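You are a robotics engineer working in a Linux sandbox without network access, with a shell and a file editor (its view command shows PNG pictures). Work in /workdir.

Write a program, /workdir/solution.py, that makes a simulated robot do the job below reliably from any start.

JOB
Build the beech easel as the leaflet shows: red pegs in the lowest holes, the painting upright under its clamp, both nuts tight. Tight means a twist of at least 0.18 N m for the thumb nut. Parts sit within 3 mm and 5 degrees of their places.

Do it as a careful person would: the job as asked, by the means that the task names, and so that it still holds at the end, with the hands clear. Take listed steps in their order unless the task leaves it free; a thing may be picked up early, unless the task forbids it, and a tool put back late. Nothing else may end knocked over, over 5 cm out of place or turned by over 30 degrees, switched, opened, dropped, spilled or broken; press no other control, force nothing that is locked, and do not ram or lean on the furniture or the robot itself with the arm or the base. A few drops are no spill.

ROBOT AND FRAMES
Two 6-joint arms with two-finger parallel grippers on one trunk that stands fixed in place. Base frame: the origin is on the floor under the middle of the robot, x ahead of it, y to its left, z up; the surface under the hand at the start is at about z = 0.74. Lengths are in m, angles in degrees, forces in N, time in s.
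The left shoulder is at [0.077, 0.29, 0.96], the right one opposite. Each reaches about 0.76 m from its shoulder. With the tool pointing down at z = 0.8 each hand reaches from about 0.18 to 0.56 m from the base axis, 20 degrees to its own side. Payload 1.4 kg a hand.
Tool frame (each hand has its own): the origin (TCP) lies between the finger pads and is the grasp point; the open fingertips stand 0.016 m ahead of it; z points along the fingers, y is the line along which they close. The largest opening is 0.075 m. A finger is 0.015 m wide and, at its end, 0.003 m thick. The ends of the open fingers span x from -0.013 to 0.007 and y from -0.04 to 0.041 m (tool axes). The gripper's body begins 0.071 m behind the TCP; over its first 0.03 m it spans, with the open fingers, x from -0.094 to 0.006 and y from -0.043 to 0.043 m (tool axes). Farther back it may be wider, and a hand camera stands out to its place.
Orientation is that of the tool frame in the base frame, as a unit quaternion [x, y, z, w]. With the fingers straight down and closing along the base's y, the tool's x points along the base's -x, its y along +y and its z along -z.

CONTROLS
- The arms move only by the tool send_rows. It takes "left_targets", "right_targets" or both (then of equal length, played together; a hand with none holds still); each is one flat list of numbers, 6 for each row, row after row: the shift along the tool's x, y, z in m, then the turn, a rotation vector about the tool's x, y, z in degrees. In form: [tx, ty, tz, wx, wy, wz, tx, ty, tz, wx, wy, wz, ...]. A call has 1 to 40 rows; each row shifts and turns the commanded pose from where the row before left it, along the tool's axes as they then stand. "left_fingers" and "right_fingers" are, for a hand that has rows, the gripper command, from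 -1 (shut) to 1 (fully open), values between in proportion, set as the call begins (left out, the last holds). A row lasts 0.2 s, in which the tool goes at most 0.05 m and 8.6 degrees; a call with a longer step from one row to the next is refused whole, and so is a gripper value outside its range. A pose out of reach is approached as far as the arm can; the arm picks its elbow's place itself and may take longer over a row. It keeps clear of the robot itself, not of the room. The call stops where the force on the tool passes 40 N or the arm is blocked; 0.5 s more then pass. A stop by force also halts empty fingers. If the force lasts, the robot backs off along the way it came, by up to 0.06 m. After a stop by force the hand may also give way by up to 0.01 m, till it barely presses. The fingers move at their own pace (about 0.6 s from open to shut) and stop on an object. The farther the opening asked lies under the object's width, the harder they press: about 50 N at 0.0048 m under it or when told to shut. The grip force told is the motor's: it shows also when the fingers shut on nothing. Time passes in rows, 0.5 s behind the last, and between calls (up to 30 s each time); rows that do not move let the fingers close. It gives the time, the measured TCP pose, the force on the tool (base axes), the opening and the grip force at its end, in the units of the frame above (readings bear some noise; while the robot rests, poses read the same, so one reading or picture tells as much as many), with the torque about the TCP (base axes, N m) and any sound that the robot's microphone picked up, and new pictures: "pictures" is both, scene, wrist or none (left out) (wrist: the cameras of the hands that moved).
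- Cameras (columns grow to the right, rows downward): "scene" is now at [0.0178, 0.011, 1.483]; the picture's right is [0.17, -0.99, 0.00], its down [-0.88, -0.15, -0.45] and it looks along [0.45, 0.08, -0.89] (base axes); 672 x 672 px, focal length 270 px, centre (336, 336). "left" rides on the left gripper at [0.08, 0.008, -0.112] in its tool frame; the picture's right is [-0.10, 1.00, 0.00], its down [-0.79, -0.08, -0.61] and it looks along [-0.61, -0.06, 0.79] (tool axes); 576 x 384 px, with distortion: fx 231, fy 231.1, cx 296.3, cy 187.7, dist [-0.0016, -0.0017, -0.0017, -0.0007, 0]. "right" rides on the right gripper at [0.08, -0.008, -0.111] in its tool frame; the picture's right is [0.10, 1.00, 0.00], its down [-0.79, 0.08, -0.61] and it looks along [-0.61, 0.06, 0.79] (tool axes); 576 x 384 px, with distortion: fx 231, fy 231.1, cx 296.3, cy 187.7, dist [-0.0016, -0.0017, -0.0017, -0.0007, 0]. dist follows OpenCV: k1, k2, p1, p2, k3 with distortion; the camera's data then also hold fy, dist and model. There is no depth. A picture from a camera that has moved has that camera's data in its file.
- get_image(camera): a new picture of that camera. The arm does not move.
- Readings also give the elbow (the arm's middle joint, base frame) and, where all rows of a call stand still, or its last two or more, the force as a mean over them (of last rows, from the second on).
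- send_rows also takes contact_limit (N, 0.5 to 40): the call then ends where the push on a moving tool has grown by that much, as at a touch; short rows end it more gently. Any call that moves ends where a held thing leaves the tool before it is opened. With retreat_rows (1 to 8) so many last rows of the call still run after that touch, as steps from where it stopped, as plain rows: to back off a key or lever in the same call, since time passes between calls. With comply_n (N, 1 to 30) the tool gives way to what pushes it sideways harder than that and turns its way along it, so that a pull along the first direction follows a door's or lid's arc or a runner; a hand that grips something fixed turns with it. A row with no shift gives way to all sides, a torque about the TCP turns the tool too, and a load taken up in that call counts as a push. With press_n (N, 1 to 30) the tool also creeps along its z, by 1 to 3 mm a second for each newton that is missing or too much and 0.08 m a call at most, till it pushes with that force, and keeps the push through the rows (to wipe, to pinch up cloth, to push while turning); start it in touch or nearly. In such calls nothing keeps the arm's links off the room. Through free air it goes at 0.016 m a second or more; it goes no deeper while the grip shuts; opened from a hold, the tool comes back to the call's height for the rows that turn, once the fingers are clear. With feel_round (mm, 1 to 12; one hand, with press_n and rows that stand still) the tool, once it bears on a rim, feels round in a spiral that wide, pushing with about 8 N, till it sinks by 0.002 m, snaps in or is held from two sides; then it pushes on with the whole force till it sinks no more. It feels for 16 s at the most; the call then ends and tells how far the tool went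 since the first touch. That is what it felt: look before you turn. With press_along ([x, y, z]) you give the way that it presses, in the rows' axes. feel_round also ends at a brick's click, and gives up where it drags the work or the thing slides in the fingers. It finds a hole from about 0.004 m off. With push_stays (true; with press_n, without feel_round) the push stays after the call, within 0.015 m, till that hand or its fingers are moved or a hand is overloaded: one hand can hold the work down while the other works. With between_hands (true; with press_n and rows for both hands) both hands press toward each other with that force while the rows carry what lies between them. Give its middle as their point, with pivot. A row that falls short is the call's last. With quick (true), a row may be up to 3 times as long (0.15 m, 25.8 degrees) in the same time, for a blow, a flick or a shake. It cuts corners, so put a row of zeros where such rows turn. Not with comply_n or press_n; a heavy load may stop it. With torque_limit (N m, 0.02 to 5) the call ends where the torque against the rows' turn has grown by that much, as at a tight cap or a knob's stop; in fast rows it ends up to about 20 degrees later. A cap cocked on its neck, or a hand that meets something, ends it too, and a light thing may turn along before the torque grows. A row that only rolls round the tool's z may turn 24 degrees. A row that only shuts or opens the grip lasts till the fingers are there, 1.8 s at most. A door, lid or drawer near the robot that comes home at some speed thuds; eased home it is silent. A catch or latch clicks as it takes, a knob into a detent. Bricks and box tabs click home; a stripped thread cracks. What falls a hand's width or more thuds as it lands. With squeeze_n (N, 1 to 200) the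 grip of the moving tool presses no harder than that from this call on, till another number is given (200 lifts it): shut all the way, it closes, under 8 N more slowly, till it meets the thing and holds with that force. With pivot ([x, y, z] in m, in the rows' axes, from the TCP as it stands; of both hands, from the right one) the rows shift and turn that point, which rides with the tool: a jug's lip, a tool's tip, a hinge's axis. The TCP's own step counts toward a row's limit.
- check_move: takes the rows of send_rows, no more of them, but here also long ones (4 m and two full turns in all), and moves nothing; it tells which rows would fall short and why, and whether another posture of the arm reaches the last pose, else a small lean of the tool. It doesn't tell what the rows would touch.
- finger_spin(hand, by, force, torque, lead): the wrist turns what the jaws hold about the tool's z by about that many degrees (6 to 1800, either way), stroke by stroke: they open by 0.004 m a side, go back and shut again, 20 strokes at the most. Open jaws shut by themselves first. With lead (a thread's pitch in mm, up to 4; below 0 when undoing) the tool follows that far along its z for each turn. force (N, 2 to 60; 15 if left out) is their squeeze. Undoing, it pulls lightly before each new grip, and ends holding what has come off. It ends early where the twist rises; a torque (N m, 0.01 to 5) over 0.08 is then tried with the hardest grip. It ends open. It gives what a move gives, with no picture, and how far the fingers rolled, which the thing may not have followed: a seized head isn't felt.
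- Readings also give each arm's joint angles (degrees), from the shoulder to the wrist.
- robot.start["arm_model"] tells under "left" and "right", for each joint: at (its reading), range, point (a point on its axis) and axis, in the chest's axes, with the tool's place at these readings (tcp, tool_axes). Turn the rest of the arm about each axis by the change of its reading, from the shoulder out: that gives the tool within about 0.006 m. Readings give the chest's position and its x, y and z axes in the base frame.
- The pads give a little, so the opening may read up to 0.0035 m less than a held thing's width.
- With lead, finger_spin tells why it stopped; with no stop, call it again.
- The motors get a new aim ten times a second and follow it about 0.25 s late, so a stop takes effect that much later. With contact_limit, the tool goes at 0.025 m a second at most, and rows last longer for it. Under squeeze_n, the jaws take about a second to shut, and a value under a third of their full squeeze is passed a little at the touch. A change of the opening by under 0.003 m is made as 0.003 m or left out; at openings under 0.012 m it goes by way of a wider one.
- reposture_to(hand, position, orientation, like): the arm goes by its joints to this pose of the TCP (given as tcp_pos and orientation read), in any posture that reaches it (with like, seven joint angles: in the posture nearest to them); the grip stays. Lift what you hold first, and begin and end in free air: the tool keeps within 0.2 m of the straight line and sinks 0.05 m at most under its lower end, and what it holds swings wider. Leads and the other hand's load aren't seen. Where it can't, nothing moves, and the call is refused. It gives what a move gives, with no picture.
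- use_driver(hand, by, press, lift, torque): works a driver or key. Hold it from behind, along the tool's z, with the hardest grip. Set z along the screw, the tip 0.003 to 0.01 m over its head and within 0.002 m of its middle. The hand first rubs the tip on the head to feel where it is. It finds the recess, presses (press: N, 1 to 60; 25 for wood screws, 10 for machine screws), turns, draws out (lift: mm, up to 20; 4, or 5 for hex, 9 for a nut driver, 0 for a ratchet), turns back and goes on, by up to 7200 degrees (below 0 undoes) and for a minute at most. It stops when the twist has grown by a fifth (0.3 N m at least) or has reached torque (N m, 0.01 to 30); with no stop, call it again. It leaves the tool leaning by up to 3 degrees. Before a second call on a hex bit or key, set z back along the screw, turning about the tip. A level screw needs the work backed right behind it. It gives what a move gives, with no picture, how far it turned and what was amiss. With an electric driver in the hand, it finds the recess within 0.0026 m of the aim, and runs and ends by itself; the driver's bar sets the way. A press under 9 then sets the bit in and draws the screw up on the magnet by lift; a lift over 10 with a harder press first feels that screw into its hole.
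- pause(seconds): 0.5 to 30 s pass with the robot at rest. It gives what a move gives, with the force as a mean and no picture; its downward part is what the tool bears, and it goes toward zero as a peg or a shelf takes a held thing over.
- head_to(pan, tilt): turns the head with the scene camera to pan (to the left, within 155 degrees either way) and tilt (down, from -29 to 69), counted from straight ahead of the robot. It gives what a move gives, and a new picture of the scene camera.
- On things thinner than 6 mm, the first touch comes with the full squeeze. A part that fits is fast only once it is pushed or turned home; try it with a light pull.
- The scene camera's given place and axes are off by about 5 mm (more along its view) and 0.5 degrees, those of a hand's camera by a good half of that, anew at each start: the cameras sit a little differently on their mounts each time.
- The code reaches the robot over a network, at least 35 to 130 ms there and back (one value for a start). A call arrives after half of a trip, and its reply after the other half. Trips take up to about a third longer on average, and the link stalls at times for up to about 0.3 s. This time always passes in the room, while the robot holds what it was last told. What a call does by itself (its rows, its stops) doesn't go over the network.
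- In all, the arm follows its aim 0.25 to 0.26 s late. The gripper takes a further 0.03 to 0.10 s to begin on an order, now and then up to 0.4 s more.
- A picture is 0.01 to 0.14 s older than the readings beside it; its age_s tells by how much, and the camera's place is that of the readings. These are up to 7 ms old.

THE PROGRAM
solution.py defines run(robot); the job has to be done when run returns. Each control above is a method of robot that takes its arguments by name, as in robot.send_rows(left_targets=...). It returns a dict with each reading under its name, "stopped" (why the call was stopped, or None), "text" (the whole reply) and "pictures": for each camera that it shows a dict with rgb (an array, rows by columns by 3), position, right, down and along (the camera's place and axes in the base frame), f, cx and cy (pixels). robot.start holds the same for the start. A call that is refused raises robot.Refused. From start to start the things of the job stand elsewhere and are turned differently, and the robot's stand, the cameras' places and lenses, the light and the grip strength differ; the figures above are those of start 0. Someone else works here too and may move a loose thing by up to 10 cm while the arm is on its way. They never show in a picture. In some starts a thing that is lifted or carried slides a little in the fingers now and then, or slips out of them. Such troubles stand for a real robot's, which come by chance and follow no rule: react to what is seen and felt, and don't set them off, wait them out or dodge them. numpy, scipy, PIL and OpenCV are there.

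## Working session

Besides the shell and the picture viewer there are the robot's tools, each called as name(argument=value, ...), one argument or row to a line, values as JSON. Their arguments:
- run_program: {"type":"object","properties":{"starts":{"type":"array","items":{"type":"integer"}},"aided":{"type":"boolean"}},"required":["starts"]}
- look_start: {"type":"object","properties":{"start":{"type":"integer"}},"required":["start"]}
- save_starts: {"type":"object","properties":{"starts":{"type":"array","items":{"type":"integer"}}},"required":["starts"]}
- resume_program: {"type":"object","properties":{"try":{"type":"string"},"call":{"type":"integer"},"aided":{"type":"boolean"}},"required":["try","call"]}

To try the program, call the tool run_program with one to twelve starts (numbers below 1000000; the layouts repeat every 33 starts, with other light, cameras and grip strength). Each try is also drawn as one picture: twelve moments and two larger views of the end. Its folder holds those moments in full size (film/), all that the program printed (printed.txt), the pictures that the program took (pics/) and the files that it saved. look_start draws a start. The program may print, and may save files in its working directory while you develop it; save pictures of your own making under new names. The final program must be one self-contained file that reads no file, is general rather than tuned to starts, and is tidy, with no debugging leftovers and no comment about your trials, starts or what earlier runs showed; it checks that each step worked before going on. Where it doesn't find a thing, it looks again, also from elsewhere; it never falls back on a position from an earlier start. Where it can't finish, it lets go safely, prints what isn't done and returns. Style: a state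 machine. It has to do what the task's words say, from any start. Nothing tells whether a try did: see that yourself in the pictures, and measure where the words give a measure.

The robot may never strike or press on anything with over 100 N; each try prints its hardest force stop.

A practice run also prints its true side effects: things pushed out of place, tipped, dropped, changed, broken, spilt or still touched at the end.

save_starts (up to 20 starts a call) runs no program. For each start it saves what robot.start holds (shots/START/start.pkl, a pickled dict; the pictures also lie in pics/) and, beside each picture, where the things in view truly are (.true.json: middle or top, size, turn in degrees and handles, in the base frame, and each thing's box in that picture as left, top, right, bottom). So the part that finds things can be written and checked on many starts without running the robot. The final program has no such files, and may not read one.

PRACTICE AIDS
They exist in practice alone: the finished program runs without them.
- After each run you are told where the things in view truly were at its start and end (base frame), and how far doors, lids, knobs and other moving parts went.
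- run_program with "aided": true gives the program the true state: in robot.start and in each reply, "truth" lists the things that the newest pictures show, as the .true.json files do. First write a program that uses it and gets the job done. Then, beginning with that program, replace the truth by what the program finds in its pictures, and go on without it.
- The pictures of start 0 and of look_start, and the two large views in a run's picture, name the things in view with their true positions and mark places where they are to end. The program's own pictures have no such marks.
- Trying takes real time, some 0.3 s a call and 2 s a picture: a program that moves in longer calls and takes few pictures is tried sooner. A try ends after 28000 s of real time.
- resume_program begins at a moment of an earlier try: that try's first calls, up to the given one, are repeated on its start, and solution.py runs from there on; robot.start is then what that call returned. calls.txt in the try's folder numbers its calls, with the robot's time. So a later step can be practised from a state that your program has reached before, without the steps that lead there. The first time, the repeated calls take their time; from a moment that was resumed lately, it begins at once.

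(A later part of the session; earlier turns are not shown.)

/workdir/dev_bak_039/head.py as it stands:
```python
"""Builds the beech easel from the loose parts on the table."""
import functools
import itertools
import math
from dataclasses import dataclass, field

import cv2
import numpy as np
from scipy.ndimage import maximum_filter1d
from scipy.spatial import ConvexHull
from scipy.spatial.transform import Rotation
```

```bash
cd /workdir/dev; cat head.py parts.py routes.py arms.py world.py
```

```text
"""Builds the beech easel from the loose parts on the table."""
import contextlib
import functools
import itertools
import math
from dataclasses import dataclass, field

import cv2
import numpy as np
from scipy.ndimage import map_coordinates, maximum_filter1d
from scipy.spatial import ConvexHull
from scipy.spatial.transform import Rotation


# ---------------------------------------------------------------- the easel's parts (mm)
# The easel's frame is its sill's: x to the right, y to the back, z up from the table.

SPAN = 56.0
POSTS_Y = -36.3
PITCH, THREAD = 1.0, 5.6
TIGHT = 0.32
HOVER = 0.007


def pair(half_x, *rest):
    """A box at each of the easel's two sides."""
    return [(x - half_x, x + half_x, *rest) for x in (-SPAN, SPAN)]


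def place(x, y, z):
    return shift(x * MM, y * MM, z * MM)


@dataclass(eq=False)
class Kind:
    """A kind of part: its looks, its bulk, where it may be gripped, and where it belongs."""
    name: str
    shape: Shape
    bulk: list
    grips: list
    seats: list
    entry: float
    spins: np.ndarray = None
    rest: np.ndarray = None
    way_in: tuple = (0, 0, -1)
    squeeze: float = 60.0
    give: float = 0.3
    round: bool = False
    spot: tuple = (0, 0, 0)
    view: tuple = (0, 0, 0)
    mouths: tuple = ((0, 0, 0),)
    taker: str = None
    play: tuple = (0.4, 0.4, 0.5, 0.5, 0.5)

    def __post_init__(self):
        self.shape.done()
        self.bulk = np.array(self.bulk, float).reshape(-1, 3, 2) * MM
        self.spins = SAME[None] if self.spins is None else self.spins
        self.rest = SAME if self.rest is None else self.rest
        self.entry *= MM
        self.way_in, self.view = np.array(self.way_in, float), np.array(self.view)
        self.play = np.r_[np.array([*self.play[:2], 0.15]) * MM, np.radians(self.play[2:])]
        self.spot, self.mouths = np.array(self.spot) * MM, np.array(self.mouths) * MM
        self.mouth = self.mouths.mean(0)


def make_kinds():
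    half_turn, any_turn = rz(np.array([0, 180])), rz(np.arange(0, 360, 15))
    sill = Shape('beech').block([(-100, 100, -14, 14, 0, 28)], pair(12.6, -14, 14, 13.9, 28))
    foot = Shape('beech').block([(-12, 12, -83, 83, 0, 28)], [
        (-12, 12, -69.85, -52.65, 15.8, 28), (-12, 12, 38.7, 67.9, 0, 14.3), (-6.3, 6.3, 7.55, 26.45, 5, 28)])
    rail = Shape('beech').block([(-85, 85, -8, 8, 0, 28), (-26, 26, -54, -8, 0, 11.8)], pair(12.6, -8, 8, 0, 12.3))
    rail.rod((0, -31, 11.8), (0, -31, 20), 20, 'brass').disc((0, -31, 20), UP, 17.7, 'unknown')
    upright = Shape('beech').block([(-6, 6, -9, 9, -21, 0)])
    upright.hull(rectangle(9, 12, 0) + rectangle(9, 12, 196.2) + rectangle(5, 7.7, 200.3))
    upright.rod((0, 0, 200), (0, 0, 222), 2.8, 'steel', rims=(1,))
    for z, s in itertools.product((22, 44, 66), (-1, 1)):
        upright.disc((0, 12 * s, z), (0, s, 0), 4.1)
    peg = Shape('red').hull([(8.66 * math.cos(t), y, 8.66 * math.sin(t))
                             for t in (np.arange(8) + 0.5) * math.pi / 4 for y in (-16, 0)])
    peg.rod((0, 0, 0), (0, 22, 0), 3.7, rims=(1,))
    ledge_bulk = [(-90, 90, -38, 18, 0, 16), (-90, 90, -38, -32.3, 16, 23)]
    ledge = Shape('beech').block(ledge_bulk, pair(9.8, -12.6, 12.6, 0, 16))
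    painting = Shape('canvas').block([(-70, 70, -8, 8, 0, 100)])
    for band, low, high in (('meadow', 0.2, 26), ('trees', 26, 68), ('sky', 68, 99.8)):
        painting.solid(corners((-69.8, 69.8, -8.05, -7.9, low, high)), band)
    clamp = Shape('walnut').block([(-74, 74, -38, 18, 6.3, 22), (-74, 74, -38, -32.5, 0, 6.3),
                                   (-30, 30, 0, 18, 0, 6.3)], pair(9.8, -12.6, 12.6, 6.3, 22))
    head = Shape('beech').block([(-80, 80, -12, 12, 0, 12)])
    for x in (-SPAN, SPAN):
        head.disc((x, 0, 12), UP, 3.55).disc((x, 0, 0), -UP, 3.55)
    nut = Shape('black').rod((0, 0, 6.4), (0, 0, 19), 13.7).rod((0, 0, 0), (0, 0, 6.4), 7.1, rims=(0,))
    cup = Shape('steel').rod((0, 0, 0), (0, 0, 34), 16)

    posts = [(-SPAN, 0, 0), (SPAN, 0, 0)]

    def both(y, z):
        return [place(x, y, z) for x in (-SPAN, SPAN)]

    return [
        Kind('sill', sill, [(-100, 100, -14, 14, 0, 28)],
             [(-43, 43, -14, 14, 0, 28), (69, 100, -14, 14, 0, 28), (-100, -69, -14, 14, 0, 28)], [SAME], 0, half_turn),
        Kind('foot', foot, [(-12, 12, -83, 83, 0, 28)],
             [(-12, 12, -83, 38, 0, 28), (-12, 12, 68, 83, 0, 28)], both(-53.3, 0), 28, spot=(0, 18, 0), view=(0, 1, 0),
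             mouths=[(0, 53.3, 0)], play=(0.3, 0.3, 0.1, 0.2, 1.3)),
        Kind('dipper rail', rail, [(-85, 85, -8, 8, 0, 28), (-26, 26, -54, -8, 0, 12), (-11, 11, -51, -11, 12, 20),
                                   (-19, 19, -44, -18, 12, 20)],
             [(x - 8, x + 8, -8, 8, 12, 28) for x in (-30, -25, 25, 30)] + [(x - 8, x + 8, -8, 8, 0, 28) for x in (-79, 79)],
             [place(0, -114.55, 3.5)], 24.5, mouths=posts, taker='foot', play=(1.5, 0.5, 1.0, 0.1, 0.4)),
        Kind('upright', upright, [(-6, 6, -9, 9, -21, 0), (-9, 9, -12, 12, 0, 200), (-3, 3, -3, 3, 200, 222)],
             [(-9, 9, -12, 12, 4, 196)], both(POSTS_Y, 28), 21, half_turn, rx(-90),
             spot=(0, 0, 55), view=(0, 0, -1), mouths=[(0, 0, -21)], taker='foot', play=(0.6, 0.5, 0.3, 0.3, 1.2)),
        Kind('peg', peg, [(-8, 8, -16, 0, -8, 8), (-4, 4, 0, 22, -4, 4)],
             [(-8, 8, -16, -4, -8, 8), (-8, 8, -19, -7, -8, 8)],
             both(POSTS_Y - 12, 50), 22, ry(np.arange(0, 360, 45)), way_in=(0, 1, 0), spot=(0, -8, 0),
             view=(0, 1, 0), mouths=[(0, 22, 0)], taker='upright', play=(0.6, 0.8, 1.5, 3, 1.5)),
        Kind('ledge', ledge, ledge_bulk, [(-90, 90, -38, 18, 0, 16)], [place(0, POSTS_Y, 57.8)], 192.2, mouths=posts, taker='upright', play=(0.7, 0.5, 1.5, 0.3, 0.4)),
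        Kind('painting', painting, [(-70, 70, -8, 8, 0, 100)], [(-70, 70, -8, 8, 83, 100)],
             [place(0, POSTS_Y - 21.8, 73.8)], 7, squeeze=20, give=1.2, mouths=posts, taker='ledge', play=(1.5, 1.2, 1.0, 0.3, 0.8)),
        Kind('clamp', clamp, [(-74, 74, -38, 18, 0, 22)], [(-74, 74, -38, 18, 4, 22)],
             [place(0, POSTS_Y, 167.5)], 76.2, mouths=posts, taker='upright', play=(0.8, 0.8, 1.5, 0.5, 0.4)),
        Kind('head rail', head, [(-80, 80, -12, 12, 0, 12)], [(-80, 80, -12, 12, 0, 12)],
             [place(0, POSTS_Y, 228.2)], 21.8, half_turn, mouths=posts, taker='upright', play=(1.0, 1.0, 0.3, 0.2, 0.7)),
        Kind('nut', nut, [(-14, 14, -14, 14, 0, 19)], [(-14, 14, -7, 7, 3, 19)], both(POSTS_Y, 240.2), 9.8, any_turn,
             round=True, taker='upright', play=(0.8, 0.8, 0.5, 0.5, 0)),
        Kind('cup', cup, [(-16, 16, -16, 16, 0, 34)], [(-16, 16, -7, 7, 12, 34)], [place(0, -145.55, 15.3)], 8.2,
             any_turn, squeeze=12, round=True, taker='dipper rail', play=(1.5, 1.2, 0.5, 0.5, 0))]


ORDER = make_kinds()
KINDS = {kind.name: kind for kind in ORDER}


def resting(kind, up):
    """The pose of a part that lies on the table with its middle over the origin and the given axis up."""
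    up = np.array(up, float)
    x = np.roll(np.abs(up), 1)
    T = at(np.zeros(3), np.array([x, np.cross(up, x), up]))
    box = apply(T, [kind.shape.lo, kind.shape.hi])
    return shift(*-box.mean(0)[:2], TABLE_Z - box[:, 2].min()) @ T


def upward_axis(T):
    k = int(np.abs(T[2, :3]).argmax())
    return tuple(np.eye(3)[k] * np.sign(T[2, k]) + 0.0)


# ---------------------------------------------------------------- the gripper (mm, in the tool's frame)

FINGER_Z = np.array([16, 8, 0, -10, -20, -38, -52, -66.0])
FINGER_BACK = np.array([-5, -11, -18, -28, -38, -60, -90, -92.0])
FINGER_OUTSIDE = np.array([2.2, 3.2, 4.5, 7.0, 10.2, 17.2, 21.5, 25.0])
FINGER_FRONT = 7.0
FULL_OPENING = 0.075


def finger_shape():
    """The finger on the side of +y, from its pad."""
    shape = Shape('black')
    rings = [[(x, y, z) for x in (FINGER_FRONT, back) for y in (0, outside)]
             for z, back, outside in zip(FINGER_Z, FINGER_BACK, FINGER_OUTSIDE)]
    for a, b in zip(rings, rings[1:]):
        shape.solid(a + b)
    return shape.edge([ring[1] for ring in rings[-2::-1]] + [ring[0] for ring in rings[:3]]).done()


def palm_shape():
    shape = Shape('black')
    shape.solid(corners((-94, 7, -45, 45, -84, -61)))
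    shape.solid(corners((-73, -15, -29, 29, -190, -84)))
    return shape.done()


FINGER, PALM = finger_shape(), palm_shape()
MIRROR = np.diag([1.0, -1.0, 1.0, 1.0])
TABLE = Shape('table').block([(100, 1100, -700, 700, -30, -0.1)]).done()

PLATE = Shape('black').block([(-80, 165, -410, 410, 820, 890)]).done()


# ---------------------------------------------------------------- ways into the seats
# A tight joint is entered tilted: one corner is dipped in beside its place, slid to the wall, sunk and righted.
# Offsets from the seat are in mm and tilts are rotation vectors, both in the easel's axes.

X, Y, NIL = np.array([1.0, 0, 0]), np.array([0, 1.0, 0]), np.zeros(3)


@dataclass
class Step:
    """Where a corner is to go. Along `wall` it meets a wall on the way, which may yield with the whole easel.

    A fine step is checked by a look and set again; a dip is made by the shoulder alone, so that it stays in line.
    """
    offset: np.ndarray
    tilt: np.ndarray = (0, 0, 0)
    wall: np.ndarray = (0, 0, 0)
    tries: int = 2
    squeeze: float = None
    fine: bool = False
    dip: bool = False


@dataclass
class Stage:
    """Steps of a corner, the first touching nothing, that are to take the part's mouths, or it alone, below a height."""
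    corner: np.ndarray
    steps: list
    below: float
    alone: bool = False


def hook(way, rim, width, toward, tilt, depth, offset=NIL, lean=NIL):
    """The steps that hook an edge of some width into its hole."""
    dip, tilt = 0.5 * (width - 3) * math.tan(math.radians(tilt)), lean + np.cross(toward * tilt, way)
    return [Step(offset - 3.5 * toward - way * (rim + 3), tilt),
            Step(offset - 3.5 * toward - way * (rim - dip), tilt, tries=3),
            Step(offset + 4 * toward - way * (rim - dip), tilt, toward, 3),
            Step(offset + 3.5 * toward - way * (rim - depth), lean + 0.8 * (tilt - lean), toward)]


def foot_route(side, seat):
    pitch, yaw = -10 * X, UP * (1 if seat == 0 else -1)
    across = hook(-UP, 28, 24, side * X, 12, 8, 5 * Y, pitch) + [Step((0, 5, 17), pitch, tries=1)]
    along = [Step((0, 4, 16.4), pitch, tries=3), Step((0, -4, 16.4), pitch + yaw, -Y, 3),
             Step((0, -3.5, 9.5), 0.8 * pitch + 1.5 * yaw, -Y), Step((0, 0, 6), 1.5 * yaw, tries=1)]
    return [Stage(np.array([12 * side, 38.7, 0]), across, 23.5), Stage(np.array([0, 38.7, 0]), along, 10.5)]


def rail_route(side):
    def step(x, z, roll, **options):
        return Step((side * x, -6, z), -side * roll * Y, **options)

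    corner = np.array([-43.4 * side, 0, 0])
    near = [step(-4, 33, 12), step(-4, 27.1, 12, tries=3), step(4, 27.1, 12, wall=side * X, tries=3),
            step(3.5, 18, 8, wall=side * X)]
    far = [step(0, 17, 8), step(-5, 17, 7), step(-5, 16, 1, tries=1, squeeze=10), step(7, 15, 0, tries=3),
           step(6, 13, -4, tries=1), step(0, 14, -4, tries=1)]
    back = hook(-UP, 12.2, 16, Y, 15, 6.5) + [Step((0, 1, 3), tries=1)]
    return [Stage(corner, near, 21.5, alone=True), Stage(corner, far, 20), Stage(np.array([0, 8, 12.3]), back, 8)]


def upright_route(x, y):
    tilt = np.cross(12 * x * X + 9 * y * Y, -UP)
    steps = [Step((-2.7 * x, -3 * y, 24), tilt), Step((-2.7 * x, -3 * y, 19.7), tilt, tries=3),
             Step((3 * x, -1.5 * y, 19.7), tilt, x * X), Step((1.2 * x, 4.5 * y, 19.5), tilt, y * Y),
             Step((3 * x, 2.5 * y, 16), 0.6 * tilt, x * X + y * Y), Step((1.5 * x, 1.5 * y, 11), 0.15 * tilt, tries=1)]
    return [Stage(np.array([6 * x, 9 * y, -21]), steps, 16.5)]


def peg_route(toward):
    tilt = np.cross(15 * toward, Y)
    steps = [Step(-2.2 * toward - 24 * Y, tilt, tries=4), Step(-2.2 * toward - 20.3 * Y, tilt),
             Step(2.5 * toward - 18 * Y, tilt), Step(2 * toward - 16 * Y, 0.5 * tilt, tries=1),
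             Step(0.5 * toward - 13 * Y, tries=1)]
    return [Stage(22 * Y + 3.7 * toward, steps, 18)]


def nut_route(aside):
    return [Stage(NIL, [Step(aside + 12.2 * UP, tries=4, fine=True), Step(aside + 4 * UP, dip=True)], 7.6)]


def straight_route(kind):
    way, rim = kind.way_in, kind.entry / MM
    ledges = [(rim, 14), (rim - 21.8, 9)] if kind.name in ('ledge', 'clamp') else [(rim, min(rim, 8))]
    return [Stage(kind.mouth / MM, [Step(-way * (top + 2.5), tries=4, fine=kind.name == 'painting'),
                                    Step(-way * (top - depth), tries=1)], top - 0.55 * depth) for top, depth in ledges]


HOME = {'painting': Step((0, 3.8, 0), 2 * X), 'clamp': Step((0, -1.5, 0))}


@functools.cache
def routes_of(name, seat):
    """The routes into a seat, each a list of stages."""
    signs = list(itertools.product((1, -1), repeat=2))
    if name == 'foot':
        return [foot_route(side, seat) for side in (1, -1)]
    if name == 'dipper rail':
        return [rail_route(side) for side in (1, -1)]
    if name == 'upright':
        return [upright_route(*sign) for sign in signs]
    if name == 'peg':
        return [peg_route(toward) for toward in (UP, X, -X, -UP)]
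    if name == 'nut':
        return [nut_route(aside) for aside in (NIL, NIL, *apply(rz(np.array([0, 120, 240, 60, 180, 300])), 1.2 * X))]
    return [straight_route(KINDS[name])]


def displacement(seat, corner, step):
    """The motion, in the easel's frame, from a seat to a step of a route."""
    tilt = about(apply(seat, corner * MM), twisted(np.r_[NIL, np.radians(step.tilt)]))
    return at(np.array(step.offset) * MM) @ tilt


@functools.cache
def tilts_of(name, seat):
    """For each route into a seat, the motions to those of its steps that differ in tilt; for a nut, a long stroke."""
    T = KINDS[name].seats[seat]
    if name == 'nut':
        return [about(T[:3, 3], rz(np.arange(-90, -161, -35)))]
    return [np.array(list({tuple(np.round(np.divide(step.tilt, 8))): displacement(T, stage.corner, step)
                           for stage in route[::-1] for step in stage.steps[::-1]}.values())[::-1])
            for route in routes_of(name, seat)]

# ---------------------------------------------------------------- moving the arms
# Moves are planned in true joint angles. The aim that is sent leads each joint by what its friction holds it back.

class Trouble(Exception):
    """A step did not go as it should."""


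def eased(count):
    share = np.arange(1, count + 1) / count
    return share - 0.8 * np.sin(2 * math.pi * share) / (2 * math.pi)


def within(axes, shift_mm, turn_degrees):
    """A tolerance along and about the axes of a pose."""
    return np.kron(np.eye(2), axes[:3, :3].T) / spread(shift_mm, turn_degrees)[:, None]


class Arms:
    ROW = np.array([0.046, 8.0])
    SAG = np.array([0.0, -0.13, -0.17, 0.0, 0.0, 0.0])
    SCATTER = np.array([0.11, 0.28, 0.24, 0.11, 0.08, 0.08])
    LEAST_STEP = np.array([0.18, 0.5, 0.4, 0.13, 0.11, 0.11])
    STIFFNESS = np.array([50.0, 60.0, 80.0, 20.0, 10.0, 10.0])
< truncated lines 328-345 >
...and, aims, opening=None, pictures='none', **options):
        """Plays aims (in the readings' angles) as rows and gives the last reply."""
        poses = [fk(hand, self.aim[hand])]
        for aim in np.clip(aims, LIMITS[:, 0] + 0.7, LIMITS[:, 1] - 0.7):
            for count in itertools.count(1):
                P = fk(hand, np.linspace(self.aim[hand], aim, count + 1))
                if (np.transpose(gap(P[:-1], P[1:])) <= self.ROW).all():
                    break
            poses += list(P[1:])
            self.aim[hand] = aim
        rows = twist(np.array(poses[:-1]), np.array(poses[1:])) * np.repeat([1, math.degrees(1)], 3)
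        if opening is not None:
            options[hand + '_fingers'] = float(np.clip(2 * opening / FULL_OPENING - 1, -1, 1))
        for first in range(0, len(rows), 40):
            options[hand + '_targets'] = np.round(rows[first:first + 40], 9).ravel().tolist()
            reply = self.call('send_rows', pictures=pictures if first + 40 >= len(rows) else 'none', **options)
            if reply['stopped'] or 'out of reach' in reply['text']:
                self.aim[hand] = self.readings(hand)
                raise Trouble(f'the {hand} arm stopped: {reply["stopped"] or "out of reach"}')
        return reply

    @staticmethod
    def friction(q):
        return np.array([0.5, 1.15 + 0.96 * math.sin(math.radians(q[1])), 1.05, 1.22, 1.14, 0.82])

    def lead(self, hand, way):
        """The aims that take the joints through true angles; where they end, and which way each moved last."""
        way = np.asarray(way) - self.world.tools[hand].offset()
        if not np.isfinite(way).all():
            raise Trouble(f'the {hand} arm cannot reach there')
        place, sense, aims = self.readings(hand), np.zeros(6, int), []
        self.learned[hand] *= math.exp(-norm(way[-1] - place) / 80)
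        for q in way:
            moves = np.abs(q - place) > 0.1
            sense, place = np.where(moves, np.sign(q - place).astype(int), sense), np.where(moves, q, place)
            aims.append(place + self.SAG + sense * (self.friction(q) + self.learned[hand][sense.clip(0), range(6)]))
        return aims, place, sense

    def follow(self, hand, way, rest=2, learn=True, **options):
        """Goes through true joint angles, one set a row, and rests there."""
        start, learned, (aims, place, sense) = self.readings(hand), self.learned[hand], self.lead(hand, way)
        reply = self.send(hand, aims + [aims[-1]] * rest + [place + self.SAG], **options)
        if learn:
            short = sense * (place - self.readings(hand))
            learned[sense.clip(0), range(6)] += np.where(np.abs(self.readings(hand) - start) > 0.15, 0.6, 0.4) * short
            np.clip(learned, -0.5 * self.friction(place), 0.8 * self.friction(place), out=learned)
        return reply

    def levers(self, hand, point):
        """What one degree of each joint does at a point that rides with the tool, as twists (6x6)."""
        J = joint_twists(hand, self.world.tools[hand].angles())
        J[:3] += np.cross(J[3:].T, point).T
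        return J * math.radians(1)

    def nudge(self, hand, pose, tolerance, point):
        """The small move of a few joints that best brings the tool to a pose, or None if there is no gain.

        The tolerance is a matrix that turns an error (a twist about the point, in the base's axes) into a cost.
        """
        tool = self.world.tools[hand]
        J = tolerance @ self.levers(hand, point)
        wanted = tolerance @ twist(SAME, inv(at(point)) @ pose @ inv(tool.pose()) @ at(point))
        options = [(wanted @ wanted - 1.0, None)]
        for count in range(1, 7):
            for joints in map(list, itertools.combinations(range(6), count)):
                change = np.zeros(6)
                change[joints] = np.linalg.lstsq(J[:, joints], wanted, rcond=None)[0]
                change = np.sign(change) * np.maximum(np.abs(change), self.LEAST_STEP)
                cost = np.square(J @ change - wanted).sum() + np.square(J * self.SCATTER)[:, joints].sum()
                options.append((cost, change))
        return min(options, key=lambda option: option[0])[1]

    def settle(self, hand, pose, tolerance, point=None, tries=4, **options):
        """Nudges the tool toward a pose until it is near enough, or so many times."""
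        tool = self.world.tools[hand]
        for _ in range(tries):
            if gap(tool.pose(), pose)[1] > 3.5:
                self.glide(hand, pose, stride=0.003, swing=1.2, learn=False, **options)
                continue
            change = self.nudge(hand, pose, tolerance, pose[:3, 3] if point is None else point)
            if change is None:
                break
            count = math.ceil(np.abs(change).max() / 0.8)
            self.follow(hand, tool.angles() + np.outer(steps(0, count, 1)[1:] / count, change), rest=3, **options)

    def dip(self, hand, point, depth, **options):
        """Lowers a point that rides with the tool by turning the shoulder alone."""
        change = np.eye(6)[1] * -depth / self.levers(hand, point)[2, 1]
        way = self.world.tools[hand].angles() + np.outer(steps(0, 1, 0.2)[1:], change)
        return self.follow(hand, way, rest=3, learn=False, **options)

    def glide(self, hand, *poses, stride=0.02, swing=6.0, **options):
        """Goes straight through true tool poses."""
        ends = (self.world.tools[hand].pose(),) + poses
        return self.follow(hand, ik(hand, np.vstack([line(A, B, stride, swing) for A, B in zip(ends, ends[1:])])), **options)

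    def beyond(self, hand, q, force, point=None):
        """By how much the joints have to aim beyond their places to push with a force at a point or the TCP."""
        point = fk(hand, q)[:3, 3] if point is None else point
        return np.degrees(np.r_[force, np.cross(point, force)] @ joint_twists(hand, q) / self.STIFFNESS)

    def lean(self, hand, pose, point, force, **options):
        """Goes straight to a pose and on by as much as it takes to push with a force at a point."""
        tool = self.world.tools[hand]
        way = ik(hand, line(tool.pose(), pose, min(max(gap(tool.pose(), pose)[0] / 4, 0.001), 0.005), 1.0))
        return self.follow(hand, way + self.beyond(hand, tool.angles(), force, point) * eased(len(way))[:, None], learn=False, **options)

    def travel(self, hand, space, goal, **options):
        """Goes round the obstacles to true joint angles."""
        tool = self.world.tools[hand]
        path = space.path(tool.angles(), goal, tool.offset()) if np.isfinite(goal).all() else None
        if path is None:
            raise Trouble(f'no free way for the {hand} arm')
        way = []
        for a, b in zip(path, path[1:]):
            P = fk(hand, np.linspace(a, b, 11))
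            length = np.sum(gap(P[:-1], P[1:]), axis=1) / self.ROW
            way += list(a + (b - a) * eased(int(1.8 * length.max()) + 2)[:, None])
        return self.follow(hand, way, **options)

    def relax(self, hand, **options):
        """Stops pushing: the aim comes back to where the joints are."""
        return self.send(hand, np.linspace(self.aim[hand], self.readings(hand) + self.SAG, 4)[1:], **options)

    def grip(self, hand, opening, **options):
        return self.send(hand, [self.aim[hand]] * 2, opening, **options)

    def rebase(self, hand):
        """Makes the aim exactly known again, unless the arms are too close together for that."""
        aim = self.readings(hand) + self.SAG
        T = fk(hand, aim)
        with contextlib.suppress(Trouble):
            self.call('reposture_to', hand=hand, position=T[:3, 3].tolist(),
                      orientation=Rotation.from_matrix(T[:3, :3]).as_quat().tolist(), like=np.insert(aim, 2, 0).tolist())
            self.aim[hand] = aim

# ---------------------------------------------------------------- the world as believed

CELL = 0.0025
MAP = np.stack(np.broadcast_arrays(np.arange(0.1, 1.0, CELL)[:, None], np.arange(-0.8, 0.8, CELL), TABLE_Z), -1)


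def read_pose(reply, hand):
    return at(reply[hand + '_tcp_pos'], Rotation.from_quat(reply[hand + '_orientation']).as_matrix())


def read_angles(reply, hand):
    """The six joint readings, with their rounding evened out by the read pose."""
    q = np.array(reply[hand + '_joint angles'])[[0, 1, 3, 4, 5, 6]]
    T, J = fk(hand, q), joint_twists(hand, q)
    J = np.vstack([T[:3, :3].T @ (J[:3] + np.cross(J[3:].T, T[:3, 3]).T), T[:3, :3].T @ J[3:]])
    weight = np.repeat([3.5, 0.9], 3)
    wanted = np.r_[twist(T, read_pose(reply, hand)) * weight, np.zeros(6)]
    return q + np.degrees(np.linalg.lstsq(np.vstack([J * weight[:, None], np.eye(6)]), wanted, rcond=None)[0])


class Part(Frame):
    """One part: loose on the table, in a hand or built in, once it has been found."""

    def __init__(self, belief, kind):
        super().__init__(belief)
        self.kind, self.found, self.seat, self.moves, self.upset = kind, False, None, 0, False

    def lay(self, T, doubt):
        self.found, self.seat = True, None
        self.fix(None, T, doubt, apply(T, self.kind.shape.middle))

    def middle(self):
        return apply(self.pose(), self.kind.shape.middle)

    def play(self):
        """How far the part may be shifted unnoticed: in the fingers, on the table or in its seat."""
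        if isinstance(self.parent, Tool):
            return spread((3, self.kind.give, 3), (self.kind.give, 5, self.kind.give))
        return spread(1.5, 2) if self.parent else on_table(5, 0 if self.kind.round else 3)

    def loose(self):
        return self.found and self.seat is None and self.parent is None

    def in_place(self, seat):
        """Whether a part on the easel is near enough to a pose in the easel's frame."""
        middle = self.kind.shape.middle
        return norm(apply(self.local(), middle) - apply(seat, middle)) < 0.0026

    def lose(self):
        """Notes that the part has got away, and may have tumbled."""
        self.lay(self.pose(), on_table(20, 20))
        self.found, self.upset = False, True


class World:
    def __init__(self, start):
        self.belief = Belief()
        self.tools = {hand: Tool(self.belief, hand, read_angles(start, hand)) for hand in HANDS}
        self.opening = {hand: start[hand + '_opening'] for hand in HANDS}
        self.cameras = {'scene': Frame(self.belief)}
        for hand in HANDS:
            mount = inv(read_pose(start, hand)) @ Picture(start['pictures'][hand]).read_pose
            self.cameras[hand] = Frame(self.belief).fix(self.tools[hand], mount, spread(2.2, 0.3))
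        self.parts = [Part(self.belief, kind) for kind in KINDS.values() for _ in kind.seats]
        self.sill = self.parts[0]
        self.furniture, self.support = Obstacles(), {}
        self.table = np.minimum(0.15 - np.abs(MAP[..., 0] - 0.48), 0.45 - np.abs(MAP[..., 1]))

    def table_room(self, points):
        """How far points lie within the edges of the table's free top."""
        cells = np.clip(np.rint((points - MAP[0, 0])[..., :2] / CELL), 0, np.subtract(self.table.shape, 1)).astype(int)
        return self.table[cells[..., 0], cells[..., 1]]

    def read(self, reply):
        for hand in HANDS:
            self.tools[hand].moved(read_angles(reply, hand))
            self.opening[hand] = reply[hand + '_opening']

    def aim_head(self, picture):
        self.cameras['scene'].fix(None, picture.read_pose, spread(5, 0.5))

    def jolt(self, drift):
        """Notes that the easel has been dragged by about so much, and that its joints may have given."""
        drift = drift * [1, 1, 0]
        self.sill.nominal, self.sill.pivot = at(drift) @ self.sill.nominal, self.sill.pivot + drift
        self.sill.stir(on_table(2, 1.2))
        for part in self.parts[1:]:
            if part.seat is not None:
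                self.belief.fade(part.slots, 0.7, 0.7 * part.kind.play)

    def swivel(self, point, degrees):
        """Notes that the easel may have turned by about so much round an upright axis through a point."""
        turn = np.zeros(len(self.belief.mean))
        turn[self.sill.slots] = np.r_[np.cross(UP, self.sill.pose()[:3, 3] - point), UP] * math.radians(degrees)
        self.belief.covariance = self.belief.covariance + np.outer(turn, turn)
        self.jolt(np.zeros(3))

    def free(self, part):
        """Whether a part lies by itself, so that someone may have moved it."""
        return part.loose() or part is self.sill and part.parent is None and all(p.seat is None for p in self.parts[1:])

    def held(self, hand):
        return next((part for part in self.parts if part.found and part.parent is self.tools[hand]), None)

    def scenery(self):
        things = [(TABLE, shift(z=TABLE_Z), None)]
        things += [(part.kind.shape, part.pose(), part) for part in self.parts if part.found]
        for hand, tool in self.tools.items():
            T, pad = tool.pose(), shift(y=self.opening[hand] / 2)
            things += [(FINGER, T @ pad, tool), (FINGER, T @ MIRROR @ pad, tool), (PALM, T, None)]
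        return things

    def fit(self, picture, camera, chosen, loosened=()):
        """Fits the chosen frames, allowing that some (frame, times its play) have been shifted."""
        covariance = self.belief.covariance
        for frame, scale in loosened:
            frame.stir(scale * frame.play())
        fit = Fit(picture, self.cameras[camera], self.scenery, chosen)
        self.belief.covariance = covariance
        return fit

    def look(self, picture, camera):
        """Learns from a picture; gives, for each part in view, the share of its edges that were found."""
        chosen = [part for part in self.parts if part.found]
        fit, loosened = self.fit(picture, camera, chosen), []
        if camera in HANDS and fit.total() < 0.65 * sum(fit.seen.values()):
            other = self.fit(picture, camera, chosen, [(self.tools[camera], 1)])
            if other.total() > 1.2 * fit.total() + 3:
                fit, loosened = other, [(self.tools[camera], 1)]
        for part, scale in itertools.product(chosen, (1, 3.5)):
            watched = scale == 1 and (part.parent and part.seat is None or part is self.sill)
            if fit.seen[part] > 8 and fit.support[part] < (0.93 if watched else 0.5 if scale == 1 or not part.loose() else 0):
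                other = self.fit(picture, camera, chosen, loosened + [(part, scale)])
                gain = other.total() - fit.total() - 0.5 * max(other.surprise() - fit.surprise(), 0)
                if gain > 2 + 0.04 * scale * fit.seen[part] and other.support[part] > 0.4:
                    fit, loosened = other, loosened + [(part, scale)]
        support = {part: fit.support[part] for part in chosen if fit.seen[part] > 8}
        if min(support.values(), default=1) < 0.25:
            fit = self.fit(picture, camera, [part for part in chosen if support.get(part, 1) >= 0.25], loosened)
        fit.accept()
        self.support.update(support)
        return support
```

```bash
cd /workdir/dev; cat planner.py
```

```text
# ---------------------------------------------------------------- what to move next, and how

@dataclass
class Move:
    """One part taken by one hand and put in a seat (target in the easel's frame) or on the table.

    The closing fingers turn the part by `swing`. A part that is out of reach is raked nearer instead.
    """
    cost: float
    part: Part
    hand: str
    grasp: Grasps
    slack: tuple
    swing: np.ndarray
    target: np.ndarray
    seat: int = None
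    raked: bool = False
    origin: np.ndarray = None
    watched: bool = False
    misses: int = 0
    retakes: int = 0
    turned: float = 0.0
    loaded: int = 0
    tight: bool = False
    tried: list = field(default_factory=list)


def cheapest(moves):
    return min(filter(None, moves), key=lambda move: move.cost, default=None)


def parked(hand):
    side = SIDE[hand]
    return ik(hand, at(SHOULDER[hand] * [1, 1, 0]) @ rz(70 * side) @ shift(0.24, 0, 1.0) @ DOWN)


def lookouts(hand):
    """Joint angles from which a hand's camera sees a good piece of the table."""
    poses = [at(SHOULDER[hand] * [1, 1, 0]) @ rz(azimuth * SIDE[hand]) @ shift(radius, 0, 0.92) @ ry(pitch) @ DOWN
             for radius, pitch in ((0.27, 8), (0.42, -5)) for azimuth in (-45, -15, 15, 40)]
    return ik(hand, np.array(poses))


def best_few(cost, count, within=3.0):
    """Some of the cheap options, the cheapest first."""
    order = np.argsort(cost)[:(cost < cost.min(initial=1e6) + within).sum()]
    return order[np.unique((np.linspace(0, 1, count) ** 2 * (len(order) - 1)).astype(int))] if len(order) else order


class Planner:
    FOOTPRINT = np.array([[[-100, 100], [-14, 14], [0, 60]], [[-85, 85], [-123, 30], [0, 60]],
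                          [[-26, 26], [-169, -123], [0, 60]]]) * MM
    SLACKS = np.array([0.028, 0.016, 0.009])
    ELBOW_ROOM = 0.03
    LIFT = 0.035
    DETOUR, DEAD_END = 1.5, 30.0

    def __init__(self, world):
        self.world, self.site, self.failed = world, None, []

    def easel(self):
        return self.site if self.world.sill.seat is None else self.world.sill.pose()

    def offset(self, hand):
        return self.world.tools[hand].offset()

    def loose(self, kind=None):
        return [part for part in self.world.parts if part.loose() and kind in (None, part.kind)]

    def open_seats(self, kind):
        taken = [part.seat for part in self.world.parts if part.kind is kind]
        return [seat for seat in range(len(kind.seats)) if seat not in taken]

    def obstacles(self, without=()):
        obstacles = Obstacles()
        obstacles.boxes += self.world.furniture.boxes
        for part in self.world.parts:
            if part.found and part not in without and not isinstance(part.parent, Tool):
                obstacles.add_part(part.kind, part.pose(), part)
        return obstacles

    def obstacles_then(self, kind, without=()):
        """The obstacles as they will be when it is the turn of a kind of part."""
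        earlier = ORDER[:ORDER.index(kind)]
        obstacles = self.obstacles([part for part in self.loose() if part.kind in earlier] + list(without))
        for other in earlier:
            for seat in self.open_seats(other):
                obstacles.add_part(other, self.easel() @ other.seats[seat])
        return obstacles

    def room(self, hand, poses, width, obstacles, slacks=SLACKS):
        """The cost of the room that arm and hand have along some ways (n, k, 4, 4), and the best opening."""
        q, other = ik(hand, poses), whole_arm(OTHER[hand], parked(OTHER[hand]))
        cost = np.full((len(slacks), len(poses)), np.inf)
        for k, w in itertools.product(range(len(slacks)), np.unique(width)):
            which = (width == w) & (cost.min(0) > 0.3 * k)
            if which.any():
                space = Space(hand, min(w + slacks[k], FULL_OPENING), obstacles, other=other)
                room = space.clearance(q[which].reshape(-1, 6), 2.0).reshape(which.sum(), -1).min(1)
                cost[k, which] = room_cost(room) + 0.3 * k
        return cost.min(0), slacks[cost.argmin(0)]

    def ways(self, T, grasps):
        """The tool's poses on the way to a part on the table, at it, and lifted."""
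        grip = T @ grasps.poses
        return np.stack([grip @ shift(z=-grasps.overlap - 0.012), grip, shift(z=self.LIFT) @ grip], -3)

    def swings(self, part, grasps):
        """The turns (in its frame) that a part may make as it is gripped, with their costs: none first, then some."""
        kind, T = part.kind, part.pose()
        if kind.round:
            yield kind.spins[:, None] @ np.tile(SAME, (len(grasps.cost), 1, 1)), 0.0
            return
        others, balls = self.obstacles([part]), part_balls(kind, 0.02)
        for angles in ([0], [-10, 10], [-20, 20], [-35, 35])[:4 if kind.name == 'peg' else 3]:
            poses = about((T @ grasps.poses)[:, :3, 3], rz(np.array(angles))[:, None]) @ T
            room = others.clearance(carried(poses.reshape(-1, 4, 4), balls)).reshape(poses.shape[:2]) if any(angles) else FAR
            yield inv(T) @ poses, np.where(room > 0.003, angles[-1] / 4, np.inf)

    def picks(self, part, hand, obstacles):
        """For each grasp of a loose part: its cost, the opening, and how the part swings."""
        T = part.pose()
        grasps = grasps_of(part.kind.name, upward_axis(T))
        for swings, cost in self.swings(part, grasps):
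            ways = self.ways(T @ swings, grasps)
            cost, slack = cost + reach_cost(hand, ways, self.offset(hand)), np.zeros(ways.shape[:2])
            which = np.isfinite(cost)
            if which.any():
                room, slack[which] = self.room(hand, ways[which][:, :2], grasps.width[np.nonzero(which)[1]], obstacles)
                cost[which] += room
            for failed_hand, tool in self.failed:
                distance, angle = gap(ways[:, :, 1], tool)
                cost += 2.0 * ((failed_hand == hand) & (distance < 0.015) & (angle < 12))
            if np.isfinite(cost).any():
                break
        best = cost.argmin(0), np.arange(len(grasps.cost))
        return cost[best], slack[best], swings[best]

    def arm_cost(self, kind, seat, hand, easel, poses):
        """How hard it is for an arm to follow the ways (n, k, 4, 4) of some fittings, and one of the routes."""
        ways, offset = easel @ poses, self.offset(hand)
        tilted = np.min([reach_cost(hand, easel @ (moves @ poses[:, 2:3]), offset) for moves in tilts_of(kind.name, seat)], 0)
        if kind.name == 'nut':
            tilted = np.minimum(tilted, 3)
        return np.maximum(reach_cost(hand, ways, offset), tilted) + span_cost(hand, ways[..., 2, :, :]) * (kind.entry > 0)

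    def fits(self, kind, up, seat, hand, obstacles, count=200):
        """The fittings that an arm can do where the easel is, with their costs."""
        fittings, easel = fittings_of(kind.name, up, seat, hand), self.easel()
        cost = fittings.cost + self.arm_cost(kind, seat, hand, easel, fittings.poses)
        room, order = np.full(len(cost), np.inf), np.argsort(cost)[:np.isfinite(cost).sum()]
        for first in range(0, len(order), count):
            which = order[first:first + count]
            width = grasps_of(kind.name, up).width[fittings.grasp[which]]
            room[which] = self.room(hand, easel @ fittings.poses[which], width, obstacles, self.SLACKS[1:])[0]
            if np.isfinite(room).any() or first > 200:
                break
        return fittings, cost + room

    # -------- where the easel is built

    def choose_site(self):
        """Finds where the easel is best built: every seat within easy reach, few loose parts in the way."""
        x, y, yaw = [a.ravel() for a in np.meshgrid(np.arange(0.25, 0.56, 0.01), np.arange(-0.42, 0.43, 0.02),
                                                    np.arange(0, 360, 10.0))]
        sites = shift(x, y, TABLE_Z) @ rz(yaw) @ shift(y=-POSTS_Y * MM)
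        outline = apply(sites, np.vstack([corners(box.ravel()) for box in self.FOOTPRINT]))
        sites = sites[self.world.table_room(outline).min(1) > 0.018]
        fetch = {(kind, hand): self.fetch_cost(kind, hand) for kind in ORDER for hand in HANDS}
        cost = sum(np.minimum(*[self.rough_cost(kind, seat, hand, sites) + fetch[kind, hand] for hand in HANDS])
                   for kind in ORDER for seat in range(len(kind.seats)))
        sites, cost = sites[np.argsort(cost)[:1500]], np.sort(cost)[:1500]
        area = Obstacles().add(SAME, self.FOOTPRINT)
        crowding = sum(0.4 * (area.clearance(carried(inv(sites) @ part.pose(), part_balls(part.kind, 0.03))) < self.ELBOW_ROOM)
                       for part in self.world.parts[1:])
        rated = []
        for k in np.argsort(cost + crowding):
            if all(np.dot(gap(sites[k], site), [30, 0.06]) > 1 for _, site in rated):
                self.site = sites[k]
                rated.append(((self.site_cost(fetch) + cost[k]) / 2 + crowding[k], self.site))
            if np.isfinite([total for total, _ in rated]).sum() > 5 or len(rated) > 60:
                break
        total, site = min(rated, key=lambda rating: rating[0], default=(np.inf, None))
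        self.site = site if np.isfinite(total) else None
        return self.site is not None

    def fetch_cost(self, kind, hand):
        """The cost of having the other hand pass on those parts of a kind that lie too far off."""
        far = [self.picks(part, hand, self.obstacles(self.loose()))[0].min() > 3 for part in self.loose(kind)]
        return np.mean(far) * (4.0 if kind is self.world.sill.kind else 0.5)

    def rough_cost(self, kind, seat, hand, sites):
        """The cost of reaching a seat at many sites, from a table by distance and turn as seen from the shoulder."""
        fittings, shoulder = fittings_of(kind.name, upward_axis(kind.rest), seat, hand), SHOULDER[hand] * [1, 1, 0]
        some = best_few(fittings.cost, 40, 5.0)
        grid = (at(shoulder) @ shift(np.arange(0.16, 0.67, 0.02)[:, None], 0, TABLE_Z) @ rz(np.arange(-180, 181, 10.0))
                @ shift(y=-POSTS_Y * MM))
        table = (self.arm_cost(kind, seat, hand, grid[:, :, None, None], fittings.poses[some]) + fittings.cost[some]).min(2)
        posts = apply(sites, Y * POSTS_Y * MM) - shoulder
        cells = (norm(posts[:, :2]) - 0.16) / 0.02, (heading(sites[:, :3, 0]) - heading(posts) + 180) % 360 / 10
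        return map_coordinates(np.minimum(table, 20), cells, order=1, cval=20)

    def site_cost(self, fetch):
        total = 0.0
        for kind in sorted(ORDER, key=lambda kind: kind.name not in ('peg', 'ledge', 'upright')):
            obstacles = self.obstacles_then(kind, self.loose())
            for seat in range(len(kind.seats)) if np.isfinite(total) else ():
                total += min(self.fits(kind, upward_axis(kind.rest), seat, hand, obstacles, 25)[1].min(initial=np.inf)
                             + fetch[kind, hand] for hand in HANDS)
        return total

    # -------- where the free hand looks on from

    def vantage(self, hand, points, busy, blind):
        """Joint angles from which a hand's camera sees some points well, and from another side than the other does.

        Along `blind`, if that is a direction, the other camera tells nothing.
        """
        world = self.world
        azimuth, elevation, away, roll = [a.ravel() for a in np.meshgrid(
            np.arange(0, 360, 12.0), (12, 24, 36, 50), (0.17, 0.2, 0.24, 0.29, 0.35, 0.42), (-70, -35, 0, 35, 70))]
        eyes = at(points.mean(0)) @ rz(azimuth) @ rx(90 + elevation) @ shift(z=-away) @ rz(roll) @ rx(-18)
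        q = ik(hand, eyes @ inv(world.cameras[hand].local()))
        keep = joint_margin(q - self.offset(hand)) > 5
        q, eyes = q[keep], eyes[keep, :3, 3]
        things = [thing[:2] for thing in world.scenery()]

        def sharpness(eye):
            sight = points - eye
            clear = cast(things, eye, unit(sight))[0] > norm(sight) - 0.002
            on_way = eye + sight[:, None] * np.linspace(0, 1, 12)[:, None]
            clear &= Space.apart(np.pad(on_way, ((0, 0), (0, 0), (0, 1))), limbs) > 0.01
            across = np.eye(3) - 0.98 * unit(sight)[:, :, None] * unit(sight)[:, None]
            return across * (np.where(clear, 1, 0.15) / np.square(norm(sight)))[:, None, None]

        limbs = arm_balls(link_frames(OTHER[hand], world.tools[OTHER[hand]].angles()))
        sighted = np.eye(3) - 0.95 * np.outer(blind, blind)
        first = sighted @ sharpness(world.cameras[OTHER[hand]].pose()[:3, 3]) @ sighted
        free = Space(hand, world.opening[hand], self.obstacles(), other=busy).clearance(q) > 0.022
        doubt = [np.trace(np.linalg.inv(first + sharpness(eye)), axis1=1, axis2=2).sum() for eye in eyes[free]]
        return q[free][np.argmin(doubt)] if doubt else None

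    # -------- the next move

    def next_move(self, kind):
        """The next move toward filling a seat of this kind, or None."""
        for part in filter(self.intrudes, self.loose()):
            move = self.aside(part) or self.unblock(part)
            if move:
                return move
        parts = self.loose(kind)
        ideal, balls = min((self.ideal(part) for part in parts), key=lambda option: option[0])
        direct = cheapest(map(self.direct, parts))
        if direct and direct.cost < ideal + 2 * self.DETOUR:
            return direct
        move = cheapest([direct] + [self.aside(part) for part in parts])
        if not move or move.cost > ideal + 4 * self.DETOUR:
            cleared = self.clear(balls, parts)
            move = cleared or (move if move and move.cost < self.DEAD_END else cheapest(map(self.unblock, parts)) or move)
        return move

    def intrudes(self, part):
        """Whether a loose part lies where the easel is to stand, or so near that it could not be taken later."""
        balls = carried(part.pose()[None], part_balls(part.kind))
        if part is self.world.sill or not self.open_seats(KINDS['upright']):
            return False
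        if Obstacles().add(self.easel(), self.FOOTPRINT).clearance(balls)[0] < self.ELBOW_ROOM - 0.01:
            return True
        if Obstacles().add(self.easel(), self.FOOTPRINT + [-0.06, 0.06]).clearance(balls)[0] >= FAR:
            return False
        now, later = self.obstacles([p for p in self.loose() if p is not part]), self.obstacles_then(part.kind, [p for p in self.loose() if p is not part])
        return (all(self.picks(part, hand, later)[0].min() > 4 for hand in HANDS)
                and any(self.picks(part, hand, now)[0].min() < 2.5 for hand in HANDS))

    def ideal(self, part):
        """The least cost of fitting a part if no loose part were in the way, and the room that this takes."""
        kind, up, best = part.kind, upward_axis(part.pose()), (np.inf, None)
        for hand, seat in itertools.product(HANDS, self.open_seats(kind)):
            fittings, cost = self.fits(kind, up, seat, hand, self.obstacles(self.loose()), 25)
            if cost.min(initial=np.inf) < best[0]:
                best = cost.min(), self.swept(hand, self.easel() @ fittings.poses[cost.argmin()])
        return best

    @staticmethod
    def swept(hand, poses):
        return carried(poses, hand_balls(hand, 0.05)).reshape(-1, 4)

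    def clear(self, balls, kept):
        """A move that takes some loose part out of the room that the hand needs."""
        blockers = [] if balls is None else self.obstacles(kept).touched(balls[None], 0.008)
        return cheapest(self.aside(part, balls) for part in blockers if part in self.loose())

    def unblock(self, part):
        """A move that makes a part easier to take: a neighbour is put aside, or it is raked nearer."""
        T, fixed = part.pose(), self.obstacles([other for other in self.loose() if other is not part])
        grasps, moves = grasps_of(part.kind.name, upward_axis(T)), []
        for hand in HANDS:
            cost, _, swings = self.picks(part, hand, fixed)
            blocked = (self.picks(part, hand, self.obstacles())[0] + grasps.cost).min() > (cost + grasps.cost).min() + 1.5
            for k in best_few(cost + grasps.cost, 3) if blocked and not any(moves) else ():
                moves.append(self.clear(self.swept(hand, self.ways(T @ swings[k], grasps[k])), [part]))
        return cheapest(moves) or self.rake(part)

    def direct(self, part):
        """The cheapest move of a part straight into a seat, or None."""
        kind, up, moves = part.kind, upward_axis(part.pose()), []
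        for hand in HANDS:
            pick, slack, swings = self.picks(part, hand, self.obstacles())
            for seat in self.open_seats(kind) if np.isfinite(pick).any() else ():
                fittings, cost = self.fits(kind, up, seat, hand, self.obstacles([part]))
                total = cost + pick[fittings.grasp]
                if np.isfinite(total).any():
                    k = total.argmin()
                    g = fittings.grasp[k]
                    moves.append(Move(total[k], part, hand, grasps_of(kind.name, up)[g], (slack[g], fittings.slack[k]), swings[g],
                                      kind.seats[seat] @ kind.spins[fittings.spin[k]], seat))
        return cheapest(moves)

    def free_places(self, part, avoid):
        """Poses on the table where a part could be laid, and how crowded each is."""
        kind, up = part.kind, upward_axis(part.pose())
        x, y, yaw = [a.ravel() for a in np.meshgrid(np.arange(0.22, 0.58, 0.025), np.arange(-0.58, 0.59, 0.025),
                                                    np.arange(0, 360, 20.0) if not kind.round else [0])]
        places = shift(x, y) @ rz(yaw) @ resting(kind, up)
        places = places[self.world.table_room(apply(places, corners(np.c_[kind.shape.lo, kind.shape.hi].ravel()))).min(1) > 0.015]
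        balls = carried(places, part_balls(kind, 0.025))
        room = self.obstacles([part]).clearance(balls)
        if part is not self.world.sill:
            room = np.minimum(room, Obstacles().add(self.easel(), self.FOOTPRINT).clearance(balls) - self.ELBOW_ROOM + 0.012)
        keep = room > 0.016
        if avoid is not None:
            low = avoid[avoid[:, 2] < TABLE_Z + kind.shape.hi[2] + 0.04]
            low = np.vstack([low[::len(low) // 150 + 1], avoid[:1]])
            keep[keep] = Obstacles().add_part(kind, SAME).clearance(carried(inv(places[keep]), low)) > 0.02
        return places[keep], np.square(np.maximum(0.038 - room[keep], 0) / 0.016)

    def onward(self, part, places, obstacles):
        """For places on the table and each hand: some ways to take the part from there to a seat, costed by reach."""
        kind, up = part.kind, upward_axis(part.pose())
        grasps, options = grasps_of(kind.name, up), []
        spins = kind.spins[::3] if kind.round else SAME[None]
        for hand in HANDS:
            by_grasp = np.full(len(grasps.cost), np.inf)
            for seat in self.open_seats(kind):
                fittings, cost = self.fits(kind, up, seat, hand, obstacles, 80)
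                np.minimum.at(by_grasp, fittings.grasp, cost)
            some = best_few(by_grasp, 12)
            if len(some):
                ways = self.ways((places[:, None] @ spins)[:, :, None], grasps[some]).reshape(len(places), -1, 3, 4, 4)
                cost = reach_cost(hand, ways, self.offset(hand)) + np.tile(by_grasp[some], len(spins))
                options.append((hand, ways, np.tile(grasps.width[some], len(spins)), cost))
        return options

    def aside(self, part, avoid=None):
        """A move to a free place on the table, costed together with the best move from there into a seat."""
        kind, T = part.kind, part.pose()
        if part.moves >= 5:
            return None
        grasps, (places, crowding) = grasps_of(kind.name, upward_axis(T)), self.free_places(part, avoid)
        others, later, lay = self.obstacles([part]), self.obstacles_then(kind, [part]), []
        for hand in HANDS:
            pick, slack, swings = self.picks(part, hand, self.obstacles())
            some = best_few(pick + grasps.cost, 14)
            if len(some) and len(places):
                cost = reach_cost(hand, self.ways(places[:, None], grasps[some]), self.offset(hand)) + pick[some] + grasps.cost[some]
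                lay.append((hand, grasps[some], slack[some], swings[some], 0.3 * cost))
        there = np.min([cost.min(1) for *_, cost in lay] + [np.full(len(places), np.inf)], 0)
        keep = np.nonzero(np.isfinite(there))[0]
        if not len(keep):
            return None
        places, there = places[keep], there[keep]
        toll = self.DETOUR * (1 + part.moves) + crowding[keep] + norm(places[:, :3, 3] - T[:3, 3])
        onward = self.onward(part, places, later)
        halfway = self.DEAD_END + 30 * norm(places[:, :2, 3] - [0.38, self.easel()[1, 3] / 2])
        hope = toll + there + np.min([cost.min(1) for *_, cost in onward] + [halfway], 0)
        best = None
        for n, i in enumerate(np.argsort(hope)[:300]):
            if best and (best.cost < hope[i] + 0.5 or n > 40 and best.cost < self.DEAD_END):
                break
            then = halfway[i]
            for hand, ways, width, cost in onward:
                which = np.isfinite(cost[i])
                if which.any():
                    then = min(then, (cost[i, which] + self.room(hand, ways[i, which], width[which], later)[0]).min())
            for hand, chosen, slack, swings, cost in lay:
                which = np.nonzero(np.isfinite(cost[keep[i]]))[0]
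                if len(which) and toll[i] + there[i] + then < (best.cost if best else np.inf):
                    room, release = self.room(hand, self.ways(places[i], chosen[which]), chosen.width[which], others, self.SLACKS[1:])
                    total = toll[i] + cost[keep[i], which] + room + then
                    k, g = total.argmin(), which[total.argmin()]
                    if np.isfinite(total[k]):
                        best = cheapest([best, Move(total[k], part, hand, chosen[g], (slack[g], release[k]), swings[g], places[i])])
        return best

    def rake(self, part):
        """A move that lays the shut fingers over a lying part and draws it nearer, or None."""
        T, shape, moves = part.pose(), part.kind.shape, []
        flat = at(part.middle() * [1, 1, 0]) @ rz(heading(T[:3, int(abs(T[2, 0]) > 0.7)]))
        others, balls = self.obstacles([part]), part_balls(part.kind, 0.02)
        pitch, roll = [a.ravel() for a in np.meshgrid((20, 30, 38, 45, 50), (0, -60, 60, -90, 90))]
        for hand, axes, pull in itertools.product(HANDS, flat @ rz(np.arange(0, 360, 90)), (0.05, 0.09)):
            away, back = flat[:2, 3] - SHOULDER[hand][:2], at(-pull * axes[:3, 0])
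            far, half, top = apply(inv(axes) @ T, corners(np.c_[shape.lo, shape.hi].ravel())).max(0)
            gain = norm(away) - norm(away + back[:2, 3])
            if gain < 0.4 * pull or top > TABLE_Z + 0.04 or part.moves >= 5:
                continue
            blocked = others.clearance(carried(line(T, back @ T, 0.01), balls)).min() < 0.003
            for reach, toll in ((far + 0.014, 0), (far + 0.006, 1), (0.0, 3))[:3 if far > 0.02 else 2]:
                tip = at(apply(axes, (reach, 0, top + 0.004))) @ rz(heading(away))
                tools = tip @ ry(-pitch) @ DOWN @ rz(roll) @ shift(z=-0.016)
                ways = np.stack([tools @ shift(z=-0.02), shift(z=-0.008) @ tools, back @ tools], 1)
                cost = 0.3 * reach_cost(hand, ways, self.offset(hand)) + pitch / 25 + toll + 5 * blocked - 40 * gain + 0.05 / half
                which = np.nonzero(np.isfinite(cost))[0]
                if len(which):
                    cost = cost[which] + self.room(hand, ways[which], np.zeros(len(which)), others, np.zeros(1))[0]
                    grasp = Grasps(inv(T) @ tools[which[cost.argmin()]], 0.0, 0.008, 0.0)
                    moves += [Move(cost.min(), part, hand, grasp, (0, 0), SAME, back @ T, raked=True)] * int(cost.min() < np.inf)
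        return cheapest(moves)
```

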